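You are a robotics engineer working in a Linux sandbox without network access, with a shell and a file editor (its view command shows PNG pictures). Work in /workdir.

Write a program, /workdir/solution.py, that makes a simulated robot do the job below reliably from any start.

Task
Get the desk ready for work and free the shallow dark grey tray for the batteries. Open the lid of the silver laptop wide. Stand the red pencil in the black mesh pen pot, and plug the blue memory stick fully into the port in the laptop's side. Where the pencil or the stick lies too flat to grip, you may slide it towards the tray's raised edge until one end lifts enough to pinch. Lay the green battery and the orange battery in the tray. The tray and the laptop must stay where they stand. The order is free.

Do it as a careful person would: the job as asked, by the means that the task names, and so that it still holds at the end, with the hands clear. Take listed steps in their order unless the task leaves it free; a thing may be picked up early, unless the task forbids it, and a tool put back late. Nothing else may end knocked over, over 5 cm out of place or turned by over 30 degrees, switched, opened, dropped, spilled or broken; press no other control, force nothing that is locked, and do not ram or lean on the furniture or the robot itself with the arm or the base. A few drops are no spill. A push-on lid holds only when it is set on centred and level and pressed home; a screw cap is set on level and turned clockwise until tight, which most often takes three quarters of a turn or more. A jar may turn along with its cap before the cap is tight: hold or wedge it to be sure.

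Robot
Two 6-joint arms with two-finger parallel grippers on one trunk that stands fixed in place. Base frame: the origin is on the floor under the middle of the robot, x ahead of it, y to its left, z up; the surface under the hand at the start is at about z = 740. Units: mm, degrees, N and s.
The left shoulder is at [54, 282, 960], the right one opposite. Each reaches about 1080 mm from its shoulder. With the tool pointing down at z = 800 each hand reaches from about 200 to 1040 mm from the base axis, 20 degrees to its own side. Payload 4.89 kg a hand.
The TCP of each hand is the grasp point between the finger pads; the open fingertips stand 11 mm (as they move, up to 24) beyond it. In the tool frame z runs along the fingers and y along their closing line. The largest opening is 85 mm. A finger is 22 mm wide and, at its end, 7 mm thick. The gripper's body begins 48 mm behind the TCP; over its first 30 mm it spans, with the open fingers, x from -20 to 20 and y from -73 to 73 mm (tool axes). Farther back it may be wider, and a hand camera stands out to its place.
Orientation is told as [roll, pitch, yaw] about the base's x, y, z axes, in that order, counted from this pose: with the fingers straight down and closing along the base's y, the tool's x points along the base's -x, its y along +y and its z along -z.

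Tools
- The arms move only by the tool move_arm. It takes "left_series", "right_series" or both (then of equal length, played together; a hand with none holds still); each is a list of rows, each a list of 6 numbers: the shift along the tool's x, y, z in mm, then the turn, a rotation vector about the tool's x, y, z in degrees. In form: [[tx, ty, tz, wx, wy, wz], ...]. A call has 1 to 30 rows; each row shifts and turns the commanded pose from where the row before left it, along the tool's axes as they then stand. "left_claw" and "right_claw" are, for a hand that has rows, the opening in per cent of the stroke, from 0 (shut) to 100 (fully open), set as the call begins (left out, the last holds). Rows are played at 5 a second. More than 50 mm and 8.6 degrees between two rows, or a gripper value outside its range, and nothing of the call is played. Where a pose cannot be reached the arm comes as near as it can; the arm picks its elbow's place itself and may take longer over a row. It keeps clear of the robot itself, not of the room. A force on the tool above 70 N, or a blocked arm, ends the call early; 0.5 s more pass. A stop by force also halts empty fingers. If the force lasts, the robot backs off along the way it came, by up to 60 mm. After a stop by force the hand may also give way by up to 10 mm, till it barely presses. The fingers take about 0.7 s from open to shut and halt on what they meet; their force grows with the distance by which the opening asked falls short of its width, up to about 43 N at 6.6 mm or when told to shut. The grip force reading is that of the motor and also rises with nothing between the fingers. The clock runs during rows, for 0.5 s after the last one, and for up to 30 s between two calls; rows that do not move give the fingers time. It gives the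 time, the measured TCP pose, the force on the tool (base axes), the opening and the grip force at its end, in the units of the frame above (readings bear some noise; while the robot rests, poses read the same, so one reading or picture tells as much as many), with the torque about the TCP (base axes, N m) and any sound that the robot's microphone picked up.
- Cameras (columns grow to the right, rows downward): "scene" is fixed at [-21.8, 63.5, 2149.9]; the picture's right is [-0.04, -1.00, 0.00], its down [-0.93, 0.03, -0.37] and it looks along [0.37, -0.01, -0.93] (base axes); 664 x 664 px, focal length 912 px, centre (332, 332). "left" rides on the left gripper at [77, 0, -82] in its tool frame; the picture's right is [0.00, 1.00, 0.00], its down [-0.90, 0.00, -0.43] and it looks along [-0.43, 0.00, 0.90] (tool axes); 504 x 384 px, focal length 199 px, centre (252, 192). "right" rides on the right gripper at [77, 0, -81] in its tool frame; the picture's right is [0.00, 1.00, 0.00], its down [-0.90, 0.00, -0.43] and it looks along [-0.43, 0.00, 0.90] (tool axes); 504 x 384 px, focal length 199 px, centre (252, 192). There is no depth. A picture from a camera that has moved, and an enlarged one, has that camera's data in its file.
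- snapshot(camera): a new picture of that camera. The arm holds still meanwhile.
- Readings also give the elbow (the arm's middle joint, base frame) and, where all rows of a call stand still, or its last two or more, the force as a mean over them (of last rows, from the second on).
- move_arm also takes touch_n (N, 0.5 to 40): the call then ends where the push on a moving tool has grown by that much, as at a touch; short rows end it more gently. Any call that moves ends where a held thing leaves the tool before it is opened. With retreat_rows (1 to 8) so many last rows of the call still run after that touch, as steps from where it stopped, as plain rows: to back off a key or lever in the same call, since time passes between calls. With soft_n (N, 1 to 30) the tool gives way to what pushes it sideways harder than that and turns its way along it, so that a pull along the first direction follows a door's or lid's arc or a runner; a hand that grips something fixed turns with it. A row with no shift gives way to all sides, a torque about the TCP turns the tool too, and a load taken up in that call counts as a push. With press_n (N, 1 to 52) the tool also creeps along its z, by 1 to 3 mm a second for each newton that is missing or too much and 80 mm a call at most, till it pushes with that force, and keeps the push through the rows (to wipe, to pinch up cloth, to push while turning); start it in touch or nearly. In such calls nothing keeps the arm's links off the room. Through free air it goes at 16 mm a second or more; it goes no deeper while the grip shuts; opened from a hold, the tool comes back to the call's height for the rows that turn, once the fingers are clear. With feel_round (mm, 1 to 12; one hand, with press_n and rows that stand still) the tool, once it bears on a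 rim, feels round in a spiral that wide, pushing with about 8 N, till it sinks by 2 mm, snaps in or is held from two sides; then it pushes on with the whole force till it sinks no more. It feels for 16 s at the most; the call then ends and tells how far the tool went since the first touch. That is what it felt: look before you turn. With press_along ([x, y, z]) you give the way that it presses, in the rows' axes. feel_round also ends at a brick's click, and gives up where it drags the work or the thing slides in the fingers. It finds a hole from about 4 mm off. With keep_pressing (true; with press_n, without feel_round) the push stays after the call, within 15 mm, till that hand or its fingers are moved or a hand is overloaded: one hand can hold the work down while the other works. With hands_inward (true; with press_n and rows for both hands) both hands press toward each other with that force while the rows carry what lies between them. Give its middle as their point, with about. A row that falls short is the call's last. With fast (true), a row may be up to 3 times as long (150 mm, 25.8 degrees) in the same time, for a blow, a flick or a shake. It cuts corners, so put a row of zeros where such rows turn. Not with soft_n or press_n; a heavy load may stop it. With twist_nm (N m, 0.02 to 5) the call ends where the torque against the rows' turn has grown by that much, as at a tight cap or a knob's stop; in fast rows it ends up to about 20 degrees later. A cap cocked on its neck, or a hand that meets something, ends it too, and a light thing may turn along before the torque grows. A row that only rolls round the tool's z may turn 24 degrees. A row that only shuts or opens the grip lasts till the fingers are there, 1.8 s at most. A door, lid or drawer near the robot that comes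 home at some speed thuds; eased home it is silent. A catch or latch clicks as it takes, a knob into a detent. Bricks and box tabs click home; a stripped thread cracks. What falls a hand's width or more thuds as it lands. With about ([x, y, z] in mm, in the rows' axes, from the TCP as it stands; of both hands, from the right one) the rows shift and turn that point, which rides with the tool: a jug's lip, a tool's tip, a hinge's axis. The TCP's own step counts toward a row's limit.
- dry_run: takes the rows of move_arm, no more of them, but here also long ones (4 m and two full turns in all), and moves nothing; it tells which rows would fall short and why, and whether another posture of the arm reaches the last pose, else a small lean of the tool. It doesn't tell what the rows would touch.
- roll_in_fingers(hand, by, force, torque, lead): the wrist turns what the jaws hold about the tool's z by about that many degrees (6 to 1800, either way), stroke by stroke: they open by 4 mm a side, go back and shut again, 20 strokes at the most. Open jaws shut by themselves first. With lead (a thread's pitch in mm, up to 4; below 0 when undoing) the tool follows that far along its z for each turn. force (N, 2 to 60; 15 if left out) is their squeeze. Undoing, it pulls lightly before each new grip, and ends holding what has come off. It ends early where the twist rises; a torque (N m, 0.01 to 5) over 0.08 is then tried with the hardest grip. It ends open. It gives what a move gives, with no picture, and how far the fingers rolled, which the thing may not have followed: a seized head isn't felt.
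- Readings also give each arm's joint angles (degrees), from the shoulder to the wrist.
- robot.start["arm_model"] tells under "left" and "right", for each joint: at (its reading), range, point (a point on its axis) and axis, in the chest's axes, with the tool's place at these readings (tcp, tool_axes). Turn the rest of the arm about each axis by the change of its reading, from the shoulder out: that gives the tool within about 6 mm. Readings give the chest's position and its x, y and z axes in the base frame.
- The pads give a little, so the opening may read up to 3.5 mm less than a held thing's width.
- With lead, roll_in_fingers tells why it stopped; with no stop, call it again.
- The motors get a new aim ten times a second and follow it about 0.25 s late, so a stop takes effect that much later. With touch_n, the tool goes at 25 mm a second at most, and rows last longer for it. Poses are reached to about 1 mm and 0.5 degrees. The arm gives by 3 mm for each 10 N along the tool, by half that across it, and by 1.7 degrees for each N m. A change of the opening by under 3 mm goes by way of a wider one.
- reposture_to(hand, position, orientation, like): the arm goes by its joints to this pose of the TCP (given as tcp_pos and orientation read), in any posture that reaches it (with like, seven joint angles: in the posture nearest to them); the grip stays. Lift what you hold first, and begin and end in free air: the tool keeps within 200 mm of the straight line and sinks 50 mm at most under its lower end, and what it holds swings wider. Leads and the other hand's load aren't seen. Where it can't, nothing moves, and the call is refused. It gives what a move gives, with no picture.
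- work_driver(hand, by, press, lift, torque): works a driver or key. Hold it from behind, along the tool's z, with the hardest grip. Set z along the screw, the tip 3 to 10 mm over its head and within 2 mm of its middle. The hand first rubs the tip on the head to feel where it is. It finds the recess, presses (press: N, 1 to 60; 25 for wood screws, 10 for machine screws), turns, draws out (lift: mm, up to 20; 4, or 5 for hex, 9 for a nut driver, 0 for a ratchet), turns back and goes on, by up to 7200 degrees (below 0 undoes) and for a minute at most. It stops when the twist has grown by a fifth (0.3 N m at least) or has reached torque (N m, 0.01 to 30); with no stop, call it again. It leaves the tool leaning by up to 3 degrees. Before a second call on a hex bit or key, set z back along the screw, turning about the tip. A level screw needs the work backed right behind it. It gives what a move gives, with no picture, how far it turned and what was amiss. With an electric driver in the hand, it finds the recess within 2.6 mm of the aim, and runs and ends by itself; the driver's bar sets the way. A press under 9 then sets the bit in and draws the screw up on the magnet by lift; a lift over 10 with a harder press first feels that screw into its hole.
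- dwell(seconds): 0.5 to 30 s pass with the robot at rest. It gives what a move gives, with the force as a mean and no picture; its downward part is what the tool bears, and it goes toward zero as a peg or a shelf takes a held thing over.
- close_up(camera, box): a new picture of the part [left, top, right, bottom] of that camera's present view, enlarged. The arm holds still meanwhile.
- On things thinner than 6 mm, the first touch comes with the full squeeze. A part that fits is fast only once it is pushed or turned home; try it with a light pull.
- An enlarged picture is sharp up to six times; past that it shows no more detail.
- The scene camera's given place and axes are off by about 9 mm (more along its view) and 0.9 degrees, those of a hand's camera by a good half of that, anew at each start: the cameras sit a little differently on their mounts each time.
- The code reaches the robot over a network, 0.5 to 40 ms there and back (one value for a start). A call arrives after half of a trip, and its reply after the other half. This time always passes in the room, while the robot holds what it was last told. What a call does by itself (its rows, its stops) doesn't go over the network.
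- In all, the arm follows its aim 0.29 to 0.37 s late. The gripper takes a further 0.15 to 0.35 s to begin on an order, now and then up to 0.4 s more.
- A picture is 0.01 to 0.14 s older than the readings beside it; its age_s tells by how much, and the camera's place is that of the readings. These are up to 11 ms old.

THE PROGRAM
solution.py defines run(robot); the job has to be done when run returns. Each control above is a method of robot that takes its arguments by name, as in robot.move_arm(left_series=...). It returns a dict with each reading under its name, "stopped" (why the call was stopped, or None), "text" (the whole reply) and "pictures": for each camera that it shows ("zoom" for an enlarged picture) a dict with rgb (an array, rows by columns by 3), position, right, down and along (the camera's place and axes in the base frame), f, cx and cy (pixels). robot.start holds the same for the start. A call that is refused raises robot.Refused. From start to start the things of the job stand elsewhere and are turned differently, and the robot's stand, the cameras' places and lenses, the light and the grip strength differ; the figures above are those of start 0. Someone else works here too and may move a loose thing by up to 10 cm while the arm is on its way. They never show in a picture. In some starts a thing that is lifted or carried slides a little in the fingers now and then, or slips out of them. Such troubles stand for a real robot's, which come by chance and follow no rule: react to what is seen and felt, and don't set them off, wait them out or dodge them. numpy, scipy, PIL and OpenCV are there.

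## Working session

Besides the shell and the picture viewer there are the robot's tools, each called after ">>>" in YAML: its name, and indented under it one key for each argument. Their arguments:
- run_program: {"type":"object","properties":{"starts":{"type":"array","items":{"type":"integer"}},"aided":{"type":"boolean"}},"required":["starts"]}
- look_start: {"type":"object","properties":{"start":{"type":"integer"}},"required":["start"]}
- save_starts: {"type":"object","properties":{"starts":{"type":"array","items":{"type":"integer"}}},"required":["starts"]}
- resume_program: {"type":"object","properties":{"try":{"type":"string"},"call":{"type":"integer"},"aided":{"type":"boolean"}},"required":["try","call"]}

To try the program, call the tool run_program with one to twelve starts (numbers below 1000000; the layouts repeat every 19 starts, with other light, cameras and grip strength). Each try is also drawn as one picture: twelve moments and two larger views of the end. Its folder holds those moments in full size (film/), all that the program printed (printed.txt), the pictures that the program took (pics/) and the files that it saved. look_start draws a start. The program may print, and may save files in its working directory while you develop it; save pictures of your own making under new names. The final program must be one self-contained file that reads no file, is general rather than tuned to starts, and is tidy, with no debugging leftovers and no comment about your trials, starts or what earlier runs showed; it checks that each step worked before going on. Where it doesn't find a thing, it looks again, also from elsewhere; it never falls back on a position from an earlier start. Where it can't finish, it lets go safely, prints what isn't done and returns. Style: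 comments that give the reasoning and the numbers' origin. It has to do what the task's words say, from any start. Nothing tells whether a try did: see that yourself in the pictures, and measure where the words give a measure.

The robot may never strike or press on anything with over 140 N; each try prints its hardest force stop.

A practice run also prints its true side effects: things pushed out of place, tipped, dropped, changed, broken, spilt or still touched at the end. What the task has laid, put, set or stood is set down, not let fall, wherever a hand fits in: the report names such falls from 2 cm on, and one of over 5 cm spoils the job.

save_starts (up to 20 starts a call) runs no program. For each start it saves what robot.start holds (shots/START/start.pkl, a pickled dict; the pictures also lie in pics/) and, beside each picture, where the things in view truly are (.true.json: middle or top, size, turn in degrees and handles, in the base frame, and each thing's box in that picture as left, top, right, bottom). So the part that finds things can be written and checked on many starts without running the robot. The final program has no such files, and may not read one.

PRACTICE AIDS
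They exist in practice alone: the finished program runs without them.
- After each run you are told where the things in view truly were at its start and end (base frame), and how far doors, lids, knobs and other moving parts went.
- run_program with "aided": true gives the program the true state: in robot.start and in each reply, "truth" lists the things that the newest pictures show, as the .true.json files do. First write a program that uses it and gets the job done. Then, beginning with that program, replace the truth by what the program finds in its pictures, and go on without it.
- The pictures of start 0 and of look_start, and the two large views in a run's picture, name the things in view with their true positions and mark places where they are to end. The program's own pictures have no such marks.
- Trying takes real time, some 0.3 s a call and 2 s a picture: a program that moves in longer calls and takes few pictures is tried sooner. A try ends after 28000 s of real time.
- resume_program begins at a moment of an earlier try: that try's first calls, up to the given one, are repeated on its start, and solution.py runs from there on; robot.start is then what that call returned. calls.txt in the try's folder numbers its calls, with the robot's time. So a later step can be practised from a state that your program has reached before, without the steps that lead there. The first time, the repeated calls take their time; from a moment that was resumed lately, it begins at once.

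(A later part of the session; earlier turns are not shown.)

>>> run_program:
  starts: [200000,200001,200002,200003,200004,200005,200006,200007,200008,200009]

```text
start 200000: the program ran to its end; ended at 410 s after 208 calls; force stops 0; side effects: none; picture: runs/037_start200000/film.png
truly, at the start (base frame, mm): laptop lid middle [490.0, 255.0, 805.0], turned to 24.4 degrees (shut 0.0, open 130.0); pencil middle [459.0, -214.0, 744.0], turned -33.0 degrees; pen pot middle [502.0, -307.0, 789.0], turned -8.0 degrees; memory stick middle [440.0, -121.0, 747.0], turned 90.0 degrees; laptop middle [478.0, 254.0, 746.0], turned 8.0 degrees; rechargeable battery middle [329.0, -318.0, 747.0], turned -148.0 degrees; battery tray top [440.0, -100.0, 744.0], turned -90.0 degrees; rechargeable battery middle [585.0, -232.0, 747.0], turned 40.0 degrees; curved monitor middle [765.0, -121.0, 1043.0], turned to 0.0 degrees (shut -3.0, open 14.0); laptop trackpad middle [412.0, 250.0, 751.0], slid to -0.0 (shut 0.0, open 1.0); interface gain knob middle [721.0, 210.0, 760.0], turned to 0.0 degrees (shut 0.0, open 270.0); interface output knob middle [775.0, 162.0, 791.0], turned to 170.0 degrees (shut 0.0, open 270.0); interface line knob middle [733.0, 166.0, 760.0], turned to 100.0 degrees (shut 0.0, open 270.0)
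truly, at the end (base frame, mm): laptop lid middle [650.0, 266.0, 862.0], turned to 113.7 degrees (shut 0.0, open 130.0); pencil middle [515.0, -315.0, 815.0], turned 161.0 degrees; pen pot middle [502.0, -307.0, 789.0], turned -8.0 degrees; memory stick middle [505.0, 456.0, 746.0], turned -18.0 degrees; laptop middle [478.0, 254.0, 746.0], turned 5.0 degrees; rechargeable battery middle [430.0, -133.0, 751.0], turned -178.0 degrees; battery tray top [440.0, -100.0, 744.0], turned -90.0 degrees; rechargeable battery middle [455.0, -118.0, 751.0], turned 178.0 degrees
truly, parts that move: laptop lid turns from 0 (shut) to 130 (open) degrees: 24.4 at the start, 24.4 to 113.7 on the way, 113.7 at the end; curved monitor turns from -3 (shut) to 14 (open) degrees: 0 at the start, 0 to 0 on the way, 0 at the end; laptop trackpad slides from 0 (shut) to 1 (open) mm: -0 at the start, -0 to -0 on the way, -0 at the end; interface gain knob turns from 0 (shut) to 270 (open) degrees: 0 at the start, 0 to 0 on the way, 0 at the end; interface output knob turns from 0 (shut) to 270 (open) degrees: 170 at the start, 170 to 170 on the way, 170 at the end; interface line knob turns from 0 (shut) to 270 (open) degrees: 100 at the start, 100 to 100 on the way, 100 at the end; left mouse button slides from 0 (shut) to 1 (open) mm: -0 at the start, -0 to -0 on the way, -0 at the end; right mouse button slides from 0 (shut) to 1 (open) mm: -0 at the start, -0 to -0 on the way, -0 at the end
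Trying to stand the pencil in the pot: held like this, the pencil does not reach the pot's floor.
All done.

start 200001: the program ran to its end; ended at 356 s after 184 calls; force stops 0; side effects: none; picture: runs/037_start200001/film.png
truly, at the start (base frame, mm): laptop lid middle [490.0, 255.0, 805.0], turned to 24.4 degrees (shut 0.0, open 130.0); pencil middle [516.0, -174.0, 744.0], turned 180.0 degrees; pen pot middle [592.0, -308.0, 789.0], turned 18.0 degrees; memory stick middle [440.0, -121.0, 747.0], turned 90.0 degrees; laptop middle [478.0, 254.0, 746.0], turned 8.0 degrees; rechargeable battery middle [335.0, -366.0, 747.0], turned 34.0 degrees; battery tray top [440.0, -100.0, 744.0], turned -90.0 degrees; rechargeable battery middle [416.0, -293.0, 747.0], turned 82.0 degrees; curved monitor middle [765.0, -121.0, 1043.0], turned to 0.0 degrees (shut -3.0, open 14.0); laptop trackpad middle [412.0, 250.0, 751.0], slid to -0.0 (shut 0.0, open 1.0); interface gain knob middle [721.0, 210.0, 760.0], turned to 0.0 degrees (shut 0.0, open 270.0)
truly, at the end (base frame, mm): laptop lid middle [650.0, 266.0, 862.0], turned to 114.0 degrees (shut 0.0, open 130.0); pencil middle [606.0, -303.0, 815.0], turned -159.0 degrees; pen pot middle [592.0, -308.0, 789.0], turned 18.0 degrees; memory stick middle [504.0, 456.0, 746.0], turned -170.0 degrees; laptop middle [478.0, 254.0, 746.0], turned 5.0 degrees; rechargeable battery middle [435.0, -134.0, 751.0], turned 1.0 degrees; battery tray top [441.0, -100.0, 744.0], turned -90.0 degrees; rechargeable battery middle [428.0, -68.0, 751.0], turned 1.0 degrees
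truly, parts that move: laptop lid turns from 0 (shut) to 130 (open) degrees: 24.4 at the start, 24.4 to 114 on the way, 114 at the end; curved monitor turns from -3 (shut) to 14 (open) degrees: 0 at the start, 0 to 0 on the way, 0 at the end; laptop trackpad slides from 0 (shut) to 1 (open) mm: -0 at the start, -0 to -0 on the way, -0 at the end; interface gain knob turns from 0 (shut) to 270 (open) degrees: 0 at the start, 0 to 0 on the way, 0 at the end; interface line knob turns from 0 (shut) to 270 (open) degrees: 100 at the start, 100 to 100 on the way, 100 at the end; interface output knob turns from 0 (shut) to 270 (open) degrees: 170 at the start, 170 to 170 on the way, 170 at the end; left mouse button slides from 0 (shut) to 1 (open) mm: -0 at the start, -0 to -0 on the way, -0 at the end; right mouse button slides from 0 (shut) to 1 (open) mm: -0 at the start, -0 to -0 on the way, -0 at the end
All done.

start 200002: the program ran to its end; ended at 369 s after 187 calls; force stops 0; side effects: none; picture: runs/037_start200002/film.png
truly, at the start (base frame, mm): laptop lid middle [490.0, 255.0, 805.0], turned to 24.4 degrees (shut 0.0, open 130.0); pencil middle [539.0, -167.0, 744.0], turned 16.0 degrees; pen pot middle [532.0, -296.0, 789.0], turned -103.0 degrees; memory stick middle [440.0, -121.0, 747.0], turned 90.0 degrees; laptop middle [478.0, 254.0, 746.0], turned 8.0 degrees; rechargeable battery middle [420.0, -239.0, 747.0], turned -36.0 degrees; battery tray top [440.0, -100.0, 744.0], turned -90.0 degrees; rechargeable battery middle [408.0, -307.0, 747.0], turned 167.0 degrees; curved monitor middle [765.0, -121.0, 1043.0], turned to 0.0 degrees (shut -3.0, open 14.0); monitor stand middle [783.0, -118.0, 925.0], turned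 -89.0 degrees; interface gain knob middle [721.0, 210.0, 760.0], turned to 0.0 degrees (shut 0.0, open 270.0); laptop trackpad middle [412.0, 250.0, 751.0], slid to -0.0 (shut 0.0, open 1.0); interface output knob middle [775.0, 162.0, 791.0], turned to 170.0 degrees (shut 0.0, open 270.0); interface line knob middle [733.0, 166.0, 760.0], turned to 100.0 degrees (shut 0.0, open 270.0); audio interface middle [782.0, 200.0, 762.0], turned -76.0 degrees
truly, at the end (base frame, mm): laptop lid middle [650.0, 266.0, 862.0], turned to 113.7 degrees (shut 0.0, open 130.0); pencil middle [485.0, -337.0, 816.0], turned 91.0 degrees; pen pot middle [484.0, -353.0, 789.0], turned -104.0 degrees; memory stick middle [505.0, 456.0, 746.0], turned -171.0 degrees; laptop middle [478.0, 254.0, 746.0], turned 5.0 degrees; rechargeable battery middle [428.0, -129.0, 751.0], turned 0.0 degrees; battery tray top [440.0, -100.0, 744.0], turned -90.0 degrees; rechargeable battery middle [449.0, -115.0, 751.0], turned -180.0 degrees
truly, parts that move: laptop lid turns from 0 (shut) to 130 (open) degrees: 24.4 at the start, 24.4 to 113.7 on the way, 113.7 at the end; curved monitor turns from -3 (shut) to 14 (open) degrees: 0 at the start, 0 to 0 on the way, 0 at the end; interface gain knob turns from 0 (shut) to 270 (open) degrees: 0 at the start, 0 to 0 on the way, 0 at the end; laptop trackpad slides from 0 (shut) to 1 (open) mm: -0 at the start, -0 to -0 on the way, -0 at the end; interface output knob turns from 0 (shut) to 270 (open) degrees: 170 at the start, 170 to 170 on the way, 170 at the end; interface line knob turns from 0 (shut) to 270 (open) degrees: 100 at the start, 100 to 100 on the way, 100 at the end; left mouse button slides from 0 (shut) to 1 (open) mm: -0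 at the start, -0 to -0 on the way, -0 at the end; right mouse button slides from 0 (shut) to 1 (open) mm: -0 at the start, -0 to -0 on the way, -0 at the end
All done.

start 200003: the program ran to its end; ended at 358 s after 183 calls; force stops 0; side effects: none; picture: runs/037_start200003/film.png
truly, at the start (base frame, mm): laptop lid middle [490.0, 205.0, 805.0], turned to 24.4 degrees (shut 0.0, open 130.0); pencil middle [382.0, -69.0, 744.0], turned -5.0 degrees; pen pot middle [559.0, -251.0, 789.0], turned 37.0 degrees; memory stick middle [440.0, -171.0, 747.0], turned 90.0 degrees; laptop middle [478.0, 204.0, 746.0], turned 8.0 degrees; rechargeable battery middle [333.0, -358.0, 747.0], turned -88.0 degrees; battery tray top [440.0, -150.0, 744.0], turned -90.0 degrees; rechargeable battery middle [423.0, -278.0, 747.0], turned 36.0 degrees; curved monitor middle [765.0, -171.0, 1043.0], turned to 0.0 degrees (shut -3.0, open 14.0)
truly, at the end (base frame, mm): laptop lid middle [649.0, 216.0, 863.0], turned to 113.4 degrees (shut 0.0, open 130.0); pencil middle [557.0, -236.0, 815.0], turned -73.0 degrees; pen pot middle [559.0, -251.0, 789.0], turned 37.0 degrees; memory stick middle [505.0, 406.0, 746.0], turned -170.0 degrees; laptop middle [478.0, 204.0, 746.0], turned 5.0 degrees; rechargeable battery middle [432.0, -181.0, 751.0], turned 0.0 degrees; battery tray top [440.0, -150.0, 744.0], turned -90.0 degrees; rechargeable battery middle [433.0, -117.0, 751.0], turned 1.0 degrees
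truly, parts that move: laptop lid turns from 0 (shut) to 130 (open) degrees: 24.4 at the start, 24.4 to 113.4 on the way, 113.4 at the end; curved monitor turns from -3 (shut) to 14 (open) degrees: 0 at the start, 0 to 0 on the way, 0 at the end; laptop trackpad slides from 0 (shut) to 1 (open) mm: -0 at the start, -0 to -0 on the way, -0 at the end; interface line knob turns from 0 (shut) to 270 (open) degrees: 100 at the start, 100 to 100 on the way, 100 at the end; interface gain knob turns from 0 (shut) to 270 (open) degrees: 0 at the start, 0 to 0 on the way, 0 at the end; interface output knob turns from 0 (shut) to 270 (open) degrees: 170 at the start, 170 to 170 on the way, 170 at the end; left mouse button slides from 0 (shut) to 1 (open) mm: -0 at the start, -0 to -0 on the way, -0 at the end; right mouse button slides from 0 (shut) to 1 (open) mm: -0 at the start, -0 to -0 on the way, -0 at the end
All done.

start 200004: the program ran to its end; ended at 383 s after 191 calls; force stops 0; side effects: none; picture: runs/037_start200004/film.png
truly, at the start (base frame, mm): laptop lid middle [490.0, 255.0, 805.0], turned to 24.4 degrees (shut 0.0, open 130.0); pencil middle [399.0, -277.0, 744.0], turned -6.0 degrees; pen pot middle [585.0, -183.0, 789.0], turned -109.0 degrees; memory stick middle [440.0, -121.0, 747.0], turned 90.0 degrees; laptop middle [478.0, 254.0, 746.0], turned 8.0 degrees; rechargeable battery middle [598.0, -262.0, 747.0], turned 74.0 degrees; battery tray top [440.0, -100.0, 744.0], turned -90.0 degrees; rechargeable battery middle [385.0, -212.0, 747.0], turned 4.0 degrees; curved monitor middle [765.0, -121.0, 1043.0], turned to 0.0 degrees (shut -3.0, open 14.0); monitor stand middle [783.0, -118.0, 925.0], turned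 -89.0 degrees; battery tray middle [440.0, -100.0, 744.0], turned -90.0 degrees; laptop trackpad middle [412.0, 250.0, 751.0], slid to -0.0 (shut 0.0, open 1.0)
truly, at the end (base frame, mm): laptop lid middle [650.0, 266.0, 862.0], turned to 113.9 degrees (shut 0.0, open 130.0); pencil middle [601.0, -180.0, 816.0], turned 15.0 degrees; pen pot middle [585.0, -183.0, 789.0], turned -109.0 degrees; memory stick middle [505.0, 456.0, 746.0], turned -133.0 degrees; laptop middle [478.0, 254.0, 746.0], turned 5.0 degrees; rechargeable battery middle [422.0, -117.0, 751.0], turned 1.0 degrees; battery tray top [440.0, -100.0, 744.0], turned -90.0 degrees; rechargeable battery middle [458.0, -116.0, 751.0], turned -180.0 degrees
truly, parts that move: laptop lid turns from 0 (shut) to 130 (open) degrees: 24.4 at the start, 24.4 to 113.9 on the way, 113.9 at the end; curved monitor turns from -3 (shut) to 14 (open) degrees: 0 at the start, 0 to 0 on the way, 0 at the end; laptop trackpad slides from 0 (shut) to 1 (open) mm: -0 at the start, -0 to -0 on the way, -0 at the end; interface line knob turns from 0 (shut) to 270 (open) degrees: 100 at the start, 100 to 100 on the way, 100 at the end; interface gain knob turns from 0 (shut) to 270 (open) degrees: 0 at the start, 0 to 0 on the way, 0 at the end; interface output knob turns from 0 (shut) to 270 (open) degrees: 170 at the start, 170 to 170 on the way, 170 at the end; left mouse button slides from 0 (shut) to 1 (open) mm: -0 at the start, -0 to -0 on the way, -0 at the end; right mouse button slides from 0 (shut) to 1 (open) mm: -0 at the start, -0 to -0 on the way, -0 at the end
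Trying to lay the orange battery in the tray: the orange battery is no longer where it was seen.
All done.

start 200005: the program ran to its end; ended at 388 s after 195 calls; force stops 0; side effects: none; picture: runs/037_start200005/film.png
truly, at the start (base frame, mm): laptop lid middle [490.0, 205.0, 805.0], turned to 24.4 degrees (shut 0.0, open 130.0); pencil middle [359.0, -355.0, 744.0], turned 169.0 degrees; pen pot middle [543.0, -194.0, 789.0], turned 116.0 degrees; memory stick middle [440.0, -171.0, 747.0], turned 90.0 degrees; laptop middle [478.0, 204.0, 746.0], turned 8.0 degrees; rechargeable battery middle [550.0, -412.0, 747.0], turned 102.0 degrees; battery tray top [440.0, -150.0, 744.0], turned -90.0 degrees; rechargeable battery middle [333.0, -181.0, 747.0], turned 102.0 degrees; curved monitor middle [765.0, -171.0, 1043.0], turned to 0.0 degrees (shut -3.0, open 14.0)
truly, at the end (base frame, mm): laptop lid middle [651.0, 216.0, 862.0], turned to 114.2 degrees (shut 0.0, open 130.0); pencil middle [557.0, -187.0, 815.0], turned -159.0 degrees; pen pot middle [543.0, -194.0, 789.0], turned 116.0 degrees; memory stick middle [505.0, 406.0, 746.0], turned -174.0 degrees; laptop middle [478.0, 204.0, 746.0], turned 5.0 degrees; rechargeable battery middle [433.0, -117.0, 751.0], turned 179.0 degrees; battery tray top [440.0, -151.0, 744.0], turned -90.0 degrees; rechargeable battery middle [438.0, -184.0, 751.0], turned 90.0 degrees
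truly, parts that move: laptop lid turns from 0 (shut) to 130 (open) degrees: 24.4 at the start, 24.4 to 114.2 on the way, 114.2 at the end; curved monitor turns from -3 (shut) to 14 (open) degrees: 0 at the start, 0 to 0 on the way, 0 at the end; laptop trackpad slides from 0 (shut) to 1 (open) mm: -0 at the start, -0 to -0 on the way, -0 at the end; interface line knob turns from 0 (shut) to 270 (open) degrees: 100 at the start, 100 to 100 on the way, 100 at the end; interface gain knob turns from 0 (shut) to 270 (open) degrees: 0 at the start, 0 to 0 on the way, 0 at the end; interface output knob turns from 0 (shut) to 270 (open) degrees: 170 at the start, 170 to 170 on the way, 170 at the end; left mouse button slides from 0 (shut) to 1 (open) mm: -0 at the start, -0 to -0 on the way, -0 at the end; right mouse button slides from 0 (shut) to 1 (open) mm: -0 at the start, -0 to -0 on the way, -0 at the end
All done.

start 200006: the program ran to its end; ended at 354 s after 179 calls; force stops 0; side effects: none; picture: runs/037_start200006/film.png
truly, at the start (base frame, mm): laptop lid middle [490.0, 305.0, 805.0], turned to 24.4 degrees (shut 0.0, open 130.0); pencil middle [490.0, 38.0, 744.0], turned 139.0 degrees; pen pot middle [578.0, -129.0, 789.0], turned 33.0 degrees; memory stick middle [440.0, -71.0, 747.0], turned 90.0 degrees; laptop middle [478.0, 304.0, 746.0], turned 8.0 degrees; rechargeable battery middle [493.0, -333.0, 747.0], turned 84.0 degrees; battery tray top [440.0, -50.0, 744.0], turned -90.0 degrees; rechargeable battery middle [327.0, -168.0, 747.0], turned -102.0 degrees; curved monitor middle [765.0, -70.0, 1043.0], turned to 0.0 degrees (shut -3.0, open 14.0); laptop trackpad middle [412.0, 300.0, 751.0], slid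 to -0.0 (shut 0.0, open 1.0); interface gain knob middle [721.0, 261.0, 760.0], turned to 0.0 degrees (shut 0.0, open 270.0); interface output knob middle [775.0, 212.0, 791.0], turned to 170.0 degrees (shut 0.0, open 270.0); interface line knob middle [733.0, 216.0, 760.0], turned to 100.0 degrees (shut 0.0, open 270.0); plastic token middle [522.0, 552.0, 742.0], turned -90.0 degrees; audio interface middle [782.0, 250.0, 762.0], turned -76.0 degrees
truly, at the end (base frame, mm): laptop lid middle [650.0, 316.0, 862.0], turned to 113.7 degrees (shut 0.0, open 130.0); pencil middle [585.0, -114.0, 816.0], turned 58.0 degrees; pen pot middle [578.0, -129.0, 789.0], turned 33.0 degrees; memory stick middle [505.0, 506.0, 746.0], turned -6.0 degrees; laptop middle [478.0, 304.0, 746.0], turned 5.0 degrees; rechargeable battery middle [428.0, -83.0, 751.0], turned 1.0 degrees; battery tray top [440.0, -50.0, 744.0], turned -90.0 degrees; rechargeable battery middle [428.0, -18.0, 751.0], turned 180.0 degrees
truly, parts that move: laptop lid turns from 0 (shut) to 130 (open) degrees: 24.4 at the start, 24.4 to 113.7 on the way, 113.7 at the end; curved monitor turns from -3 (shut) to 14 (open) degrees: 0 at the start, 0 to 0 on the way, 0 at the end; laptop trackpad slides from 0 (shut) to 1 (open) mm: -0 at the start, -0 to -0 on the way, -0 at the end; interface gain knob turns from 0 (shut) to 270 (open) degrees: 0 at the start, 0 to 0 on the way, 0 at the end; interface output knob turns from 0 (shut) to 270 (open) degrees: 170 at the start, 170 to 170 on the way, 170 at the end; interface line knob turns from 0 (shut) to 270 (open) degrees: 100 at the start, 100 to 100 on the way, 100 at the end; left mouse button slides from 0 (shut) to 1 (open) mm: -0 at the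 start, -0 to -0 on the way, -0 at the end; right mouse button slides from 0 (shut) to 1 (open) mm: -0 at the start, -0 to -0 on the way, -0 at the end
All done.

start 200007: the program ran to its end; ended at 426 s after 222 calls; force stops 0; side effects: none; picture: runs/037_start200007/film.png
truly, at the start (base frame, mm): laptop lid middle [490.0, 255.0, 805.0], turned to 24.4 degrees (shut 0.0, open 130.0); pencil middle [389.0, -31.0, 744.0], turned -163.0 degrees; pen pot middle [579.0, -197.0, 789.0], turned 102.0 degrees; memory stick middle [440.0, -121.0, 747.0], turned 90.0 degrees; laptop middle [478.0, 254.0, 746.0], turned 8.0 degrees; rechargeable battery middle [510.0, -77.0, 747.0], turned 151.0 degrees; battery tray top [440.0, -100.0, 744.0], turned -90.0 degrees; rechargeable battery middle [370.0, -318.0, 747.0], turned -121.0 degrees; curved monitor middle [765.0, -121.0, 1043.0], turned to 0.0 degrees (shut -3.0, open 14.0); monitor stand middle [783.0, -118.0, 925.0], turned -89.0 degrees; battery tray middle [440.0, -100.0, 744.0], turned -90.0 degrees
truly, at the end (base frame, mm): laptop lid middle [650.0, 266.0, 863.0], turned to 113.6 degrees (shut 0.0, open 130.0); pencil middle [591.0, -186.0, 815.0], turned 44.0 degrees; pen pot middle [579.0, -197.0, 789.0], turned 102.0 degrees; memory stick middle [505.0, 456.0, 746.0], turned -150.0 degrees; laptop middle [478.0, 254.0, 746.0], turned 5.0 degrees; rechargeable battery middle [433.0, -133.0, 751.0], turned -179.0 degrees; battery tray top [440.0, -100.0, 744.0], turned -90.0 degrees; rechargeable battery middle [438.0, -70.0, 751.0], turned 180.0 degrees
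truly, parts that move: laptop lid turns from 0 (shut) to 130 (open) degrees: 24.4 at the start, 24.4 to 113.6 on the way, 113.6 at the end; curved monitor turns from -3 (shut) to 14 (open) degrees: 0 at the start, 0 to 0 on the way, 0 at the end; laptop trackpad slides from 0 (shut) to 1 (open) mm: -0 at the start, -0 to -0 on the way, -0 at the end; interface line knob turns from 0 (shut) to 270 (open) degrees: 100 at the start, 100 to 100 on the way, 100 at the end; interface gain knob turns from 0 (shut) to 270 (open) degrees: 0 at the start, 0 to 0 on the way, 0 at the end; interface output knob turns from 0 (shut) to 270 (open) degrees: 170 at the start, 170 to 170 on the way, 170 at the end; left mouse button slides from 0 (shut) to 1 (open) mm: -0 at the start, -0 to -0 on the way, -0 at the end; right mouse button slides from 0 (shut) to 1 (open) mm: -0 at the start, -0 to -0 on the way, -0 at the end
Trying to lay the orange battery in the tray: the right arm was stopped: stopped in row 7 (right hand): the held thing left the tool; the commanded pose is now the measured one.
Trying to lay the orange battery in the tray: the right arm was stopped: stopped in row 11 (right hand): the held thing left the tool; the commanded pose is now the measured one.
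All done.

start 200008: the program ran to its end; ended at 405 s after 197 calls; force stops 0; side effects: none; picture: runs/037_start200008/film.png
truly, at the start (base frame, mm): laptop lid middle [540.0, 255.0, 805.0], turned to 24.4 degrees (shut 0.0, open 130.0); pencil middle [628.0, -186.0, 744.0], turned -38.0 degrees; pen pot middle [393.0, -369.0, 789.0], turned -180.0 degrees; memory stick middle [490.0, -121.0, 747.0], turned 90.0 degrees; laptop middle [528.0, 254.0, 746.0], turned 8.0 degrees; rechargeable battery middle [464.0, -234.0, 747.0], turned 164.0 degrees; battery tray top [490.0, -100.0, 744.0], turned -90.0 degrees; rechargeable battery middle [475.0, -370.0, 747.0], turned -136.0 degrees; curved monitor middle [815.0, -121.0, 1043.0], turned to 0.0 degrees (shut -3.0, open 14.0); laptop trackpad middle [462.0, 250.0, 751.0], slid to -0.0 (shut 0.0, open 1.0)
truly, at the end (base frame, mm): laptop lid middle [700.0, 266.0, 862.0], turned to 114.0 degrees (shut 0.0, open 130.0); pencil middle [401.0, -355.0, 816.0], turned 64.0 degrees; pen pot middle [393.0, -369.0, 789.0], turned -180.0 degrees; memory stick middle [555.0, 456.0, 746.0], turned -24.0 degrees; laptop middle [528.0, 254.0, 746.0], turned 5.0 degrees; rechargeable battery middle [485.0, -133.0, 751.0], turned 180.0 degrees; battery tray top [490.0, -100.0, 744.0], turned -90.0 degrees; rechargeable battery middle [486.0, -68.0, 751.0], turned 180.0 degrees
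truly, parts that move: laptop lid turns from 0 (shut) to 130 (open) degrees: 24.4 at the start, 24.4 to 114 on the way, 114 at the end; curved monitor turns from -3 (shut) to 14 (open) degrees: 0 at the start, 0 to 0 on the way, 0 at the end; laptop trackpad slides from 0 (shut) to 1 (open) mm: -0 at the start, -0 to -0 on the way, -0 at the end; interface line knob turns from 0 (shut) to 270 (open) degrees: 100 at the start, 100 to 100 on the way, 100 at the end; interface gain knob turns from 0 (shut) to 270 (open) degrees: 0 at the start, 0 to 0 on the way, 0 at the end; interface output knob turns from 0 (shut) to 270 (open) degrees: 170 at the start, 170 to 170 on the way, 170 at the end; left mouse button slides from 0 (shut) to 1 (open) mm: -0 at the start, -0 to -0 on the way, -0 at the end; right mouse button slides from 0 (shut) to 1 (open) mm: -0 at the start, -0 to -0 on the way, -0 at the end
Trying to plug in the memory stick: the memory stick is no longer where it was seen.
All done.

start 200009: the program ran to its end; ended at 365 s after 187 calls; force stops 0; side effects: none; picture: runs/037_start200009/film.png
truly, at the start (base frame, mm): laptop lid middle [540.0, 255.0, 805.0], turned to 24.4 degrees (shut 0.0, open 130.0); pencil middle [384.0, -33.0, 744.0], turned -102.0 degrees; pen pot middle [442.0, -361.0, 789.0], turned 12.0 degrees; memory stick middle [490.0, -121.0, 747.0], turned 90.0 degrees; laptop middle [528.0, 254.0, 746.0], turned 8.0 degrees; rechargeable battery middle [400.0, -187.0, 747.0], turned -127.0 degrees; battery tray top [490.0, -100.0, 744.0], turned -90.0 degrees; rechargeable battery middle [557.0, -179.0, 747.0], turned -168.0 degrees; curved monitor middle [815.0, -121.0, 1043.0], turned to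 0.0 degrees (shut -3.0, open 14.0); laptop trackpad middle [462.0, 250.0, 751.0], slid to -0.0 (shut 0.0, open 1.0); battery tray middle [490.0, -100.0, 744.0], turned -90.0 degrees; monitor stand middle [833.0, -118.0, 925.0], turned -89.0 degrees
truly, at the end (base frame, mm): laptop lid middle [701.0, 266.0, 862.0], turned to 114.3 degrees (shut 0.0, open 130.0); pencil middle [442.0, -345.0, 816.0], turned 90.0 degrees; pen pot middle [442.0, -361.0, 789.0], turned 12.0 degrees; memory stick middle [555.0, 456.0, 746.0], turned -169.0 degrees; laptop middle [528.0, 254.0, 746.0], turned 5.0 degrees; rechargeable battery middle [484.0, -133.0, 751.0], turned -180.0 degrees; battery tray top [490.0, -100.0, 744.0], turned -90.0 degrees; rechargeable battery middle [482.0, -68.0, 751.0], turned -180.0 degrees
truly, parts that move: laptop lid turns from 0 (shut) to 130 (open) degrees: 24.4 at the start, 24.4 to 114.3 on the way, 114.3 at the end; curved monitor turns from -3 (shut) to 14 (open) degrees: 0 at the start, 0 to 0 on the way, 0 at the end; laptop trackpad slides from 0 (shut) to 1 (open) mm: -0 at the start, -0 to -0 on the way, -0 at the end; interface gain knob turns from 0 (shut) to 270 (open) degrees: 0 at the start, 0 to 0 on the way, 0 at the end; interface output knob turns from 0 (shut) to 270 (open) degrees: 170 at the start, 170 to 170 on the way, 170 at the end; left mouse button slides from 0 (shut) to 1 (open) mm: -0 at the start, -0 to -0 on the way, -0 at the end; right mouse button slides from 0 (shut) to 1 (open) mm: -0 at the start, -0 to -0 on the way, -0 at the end; recorder record button slides from 0 (shut) to 2 (open) mm: -0 at the start, -0 to -0 on the way, -0 at the end
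All done.
```

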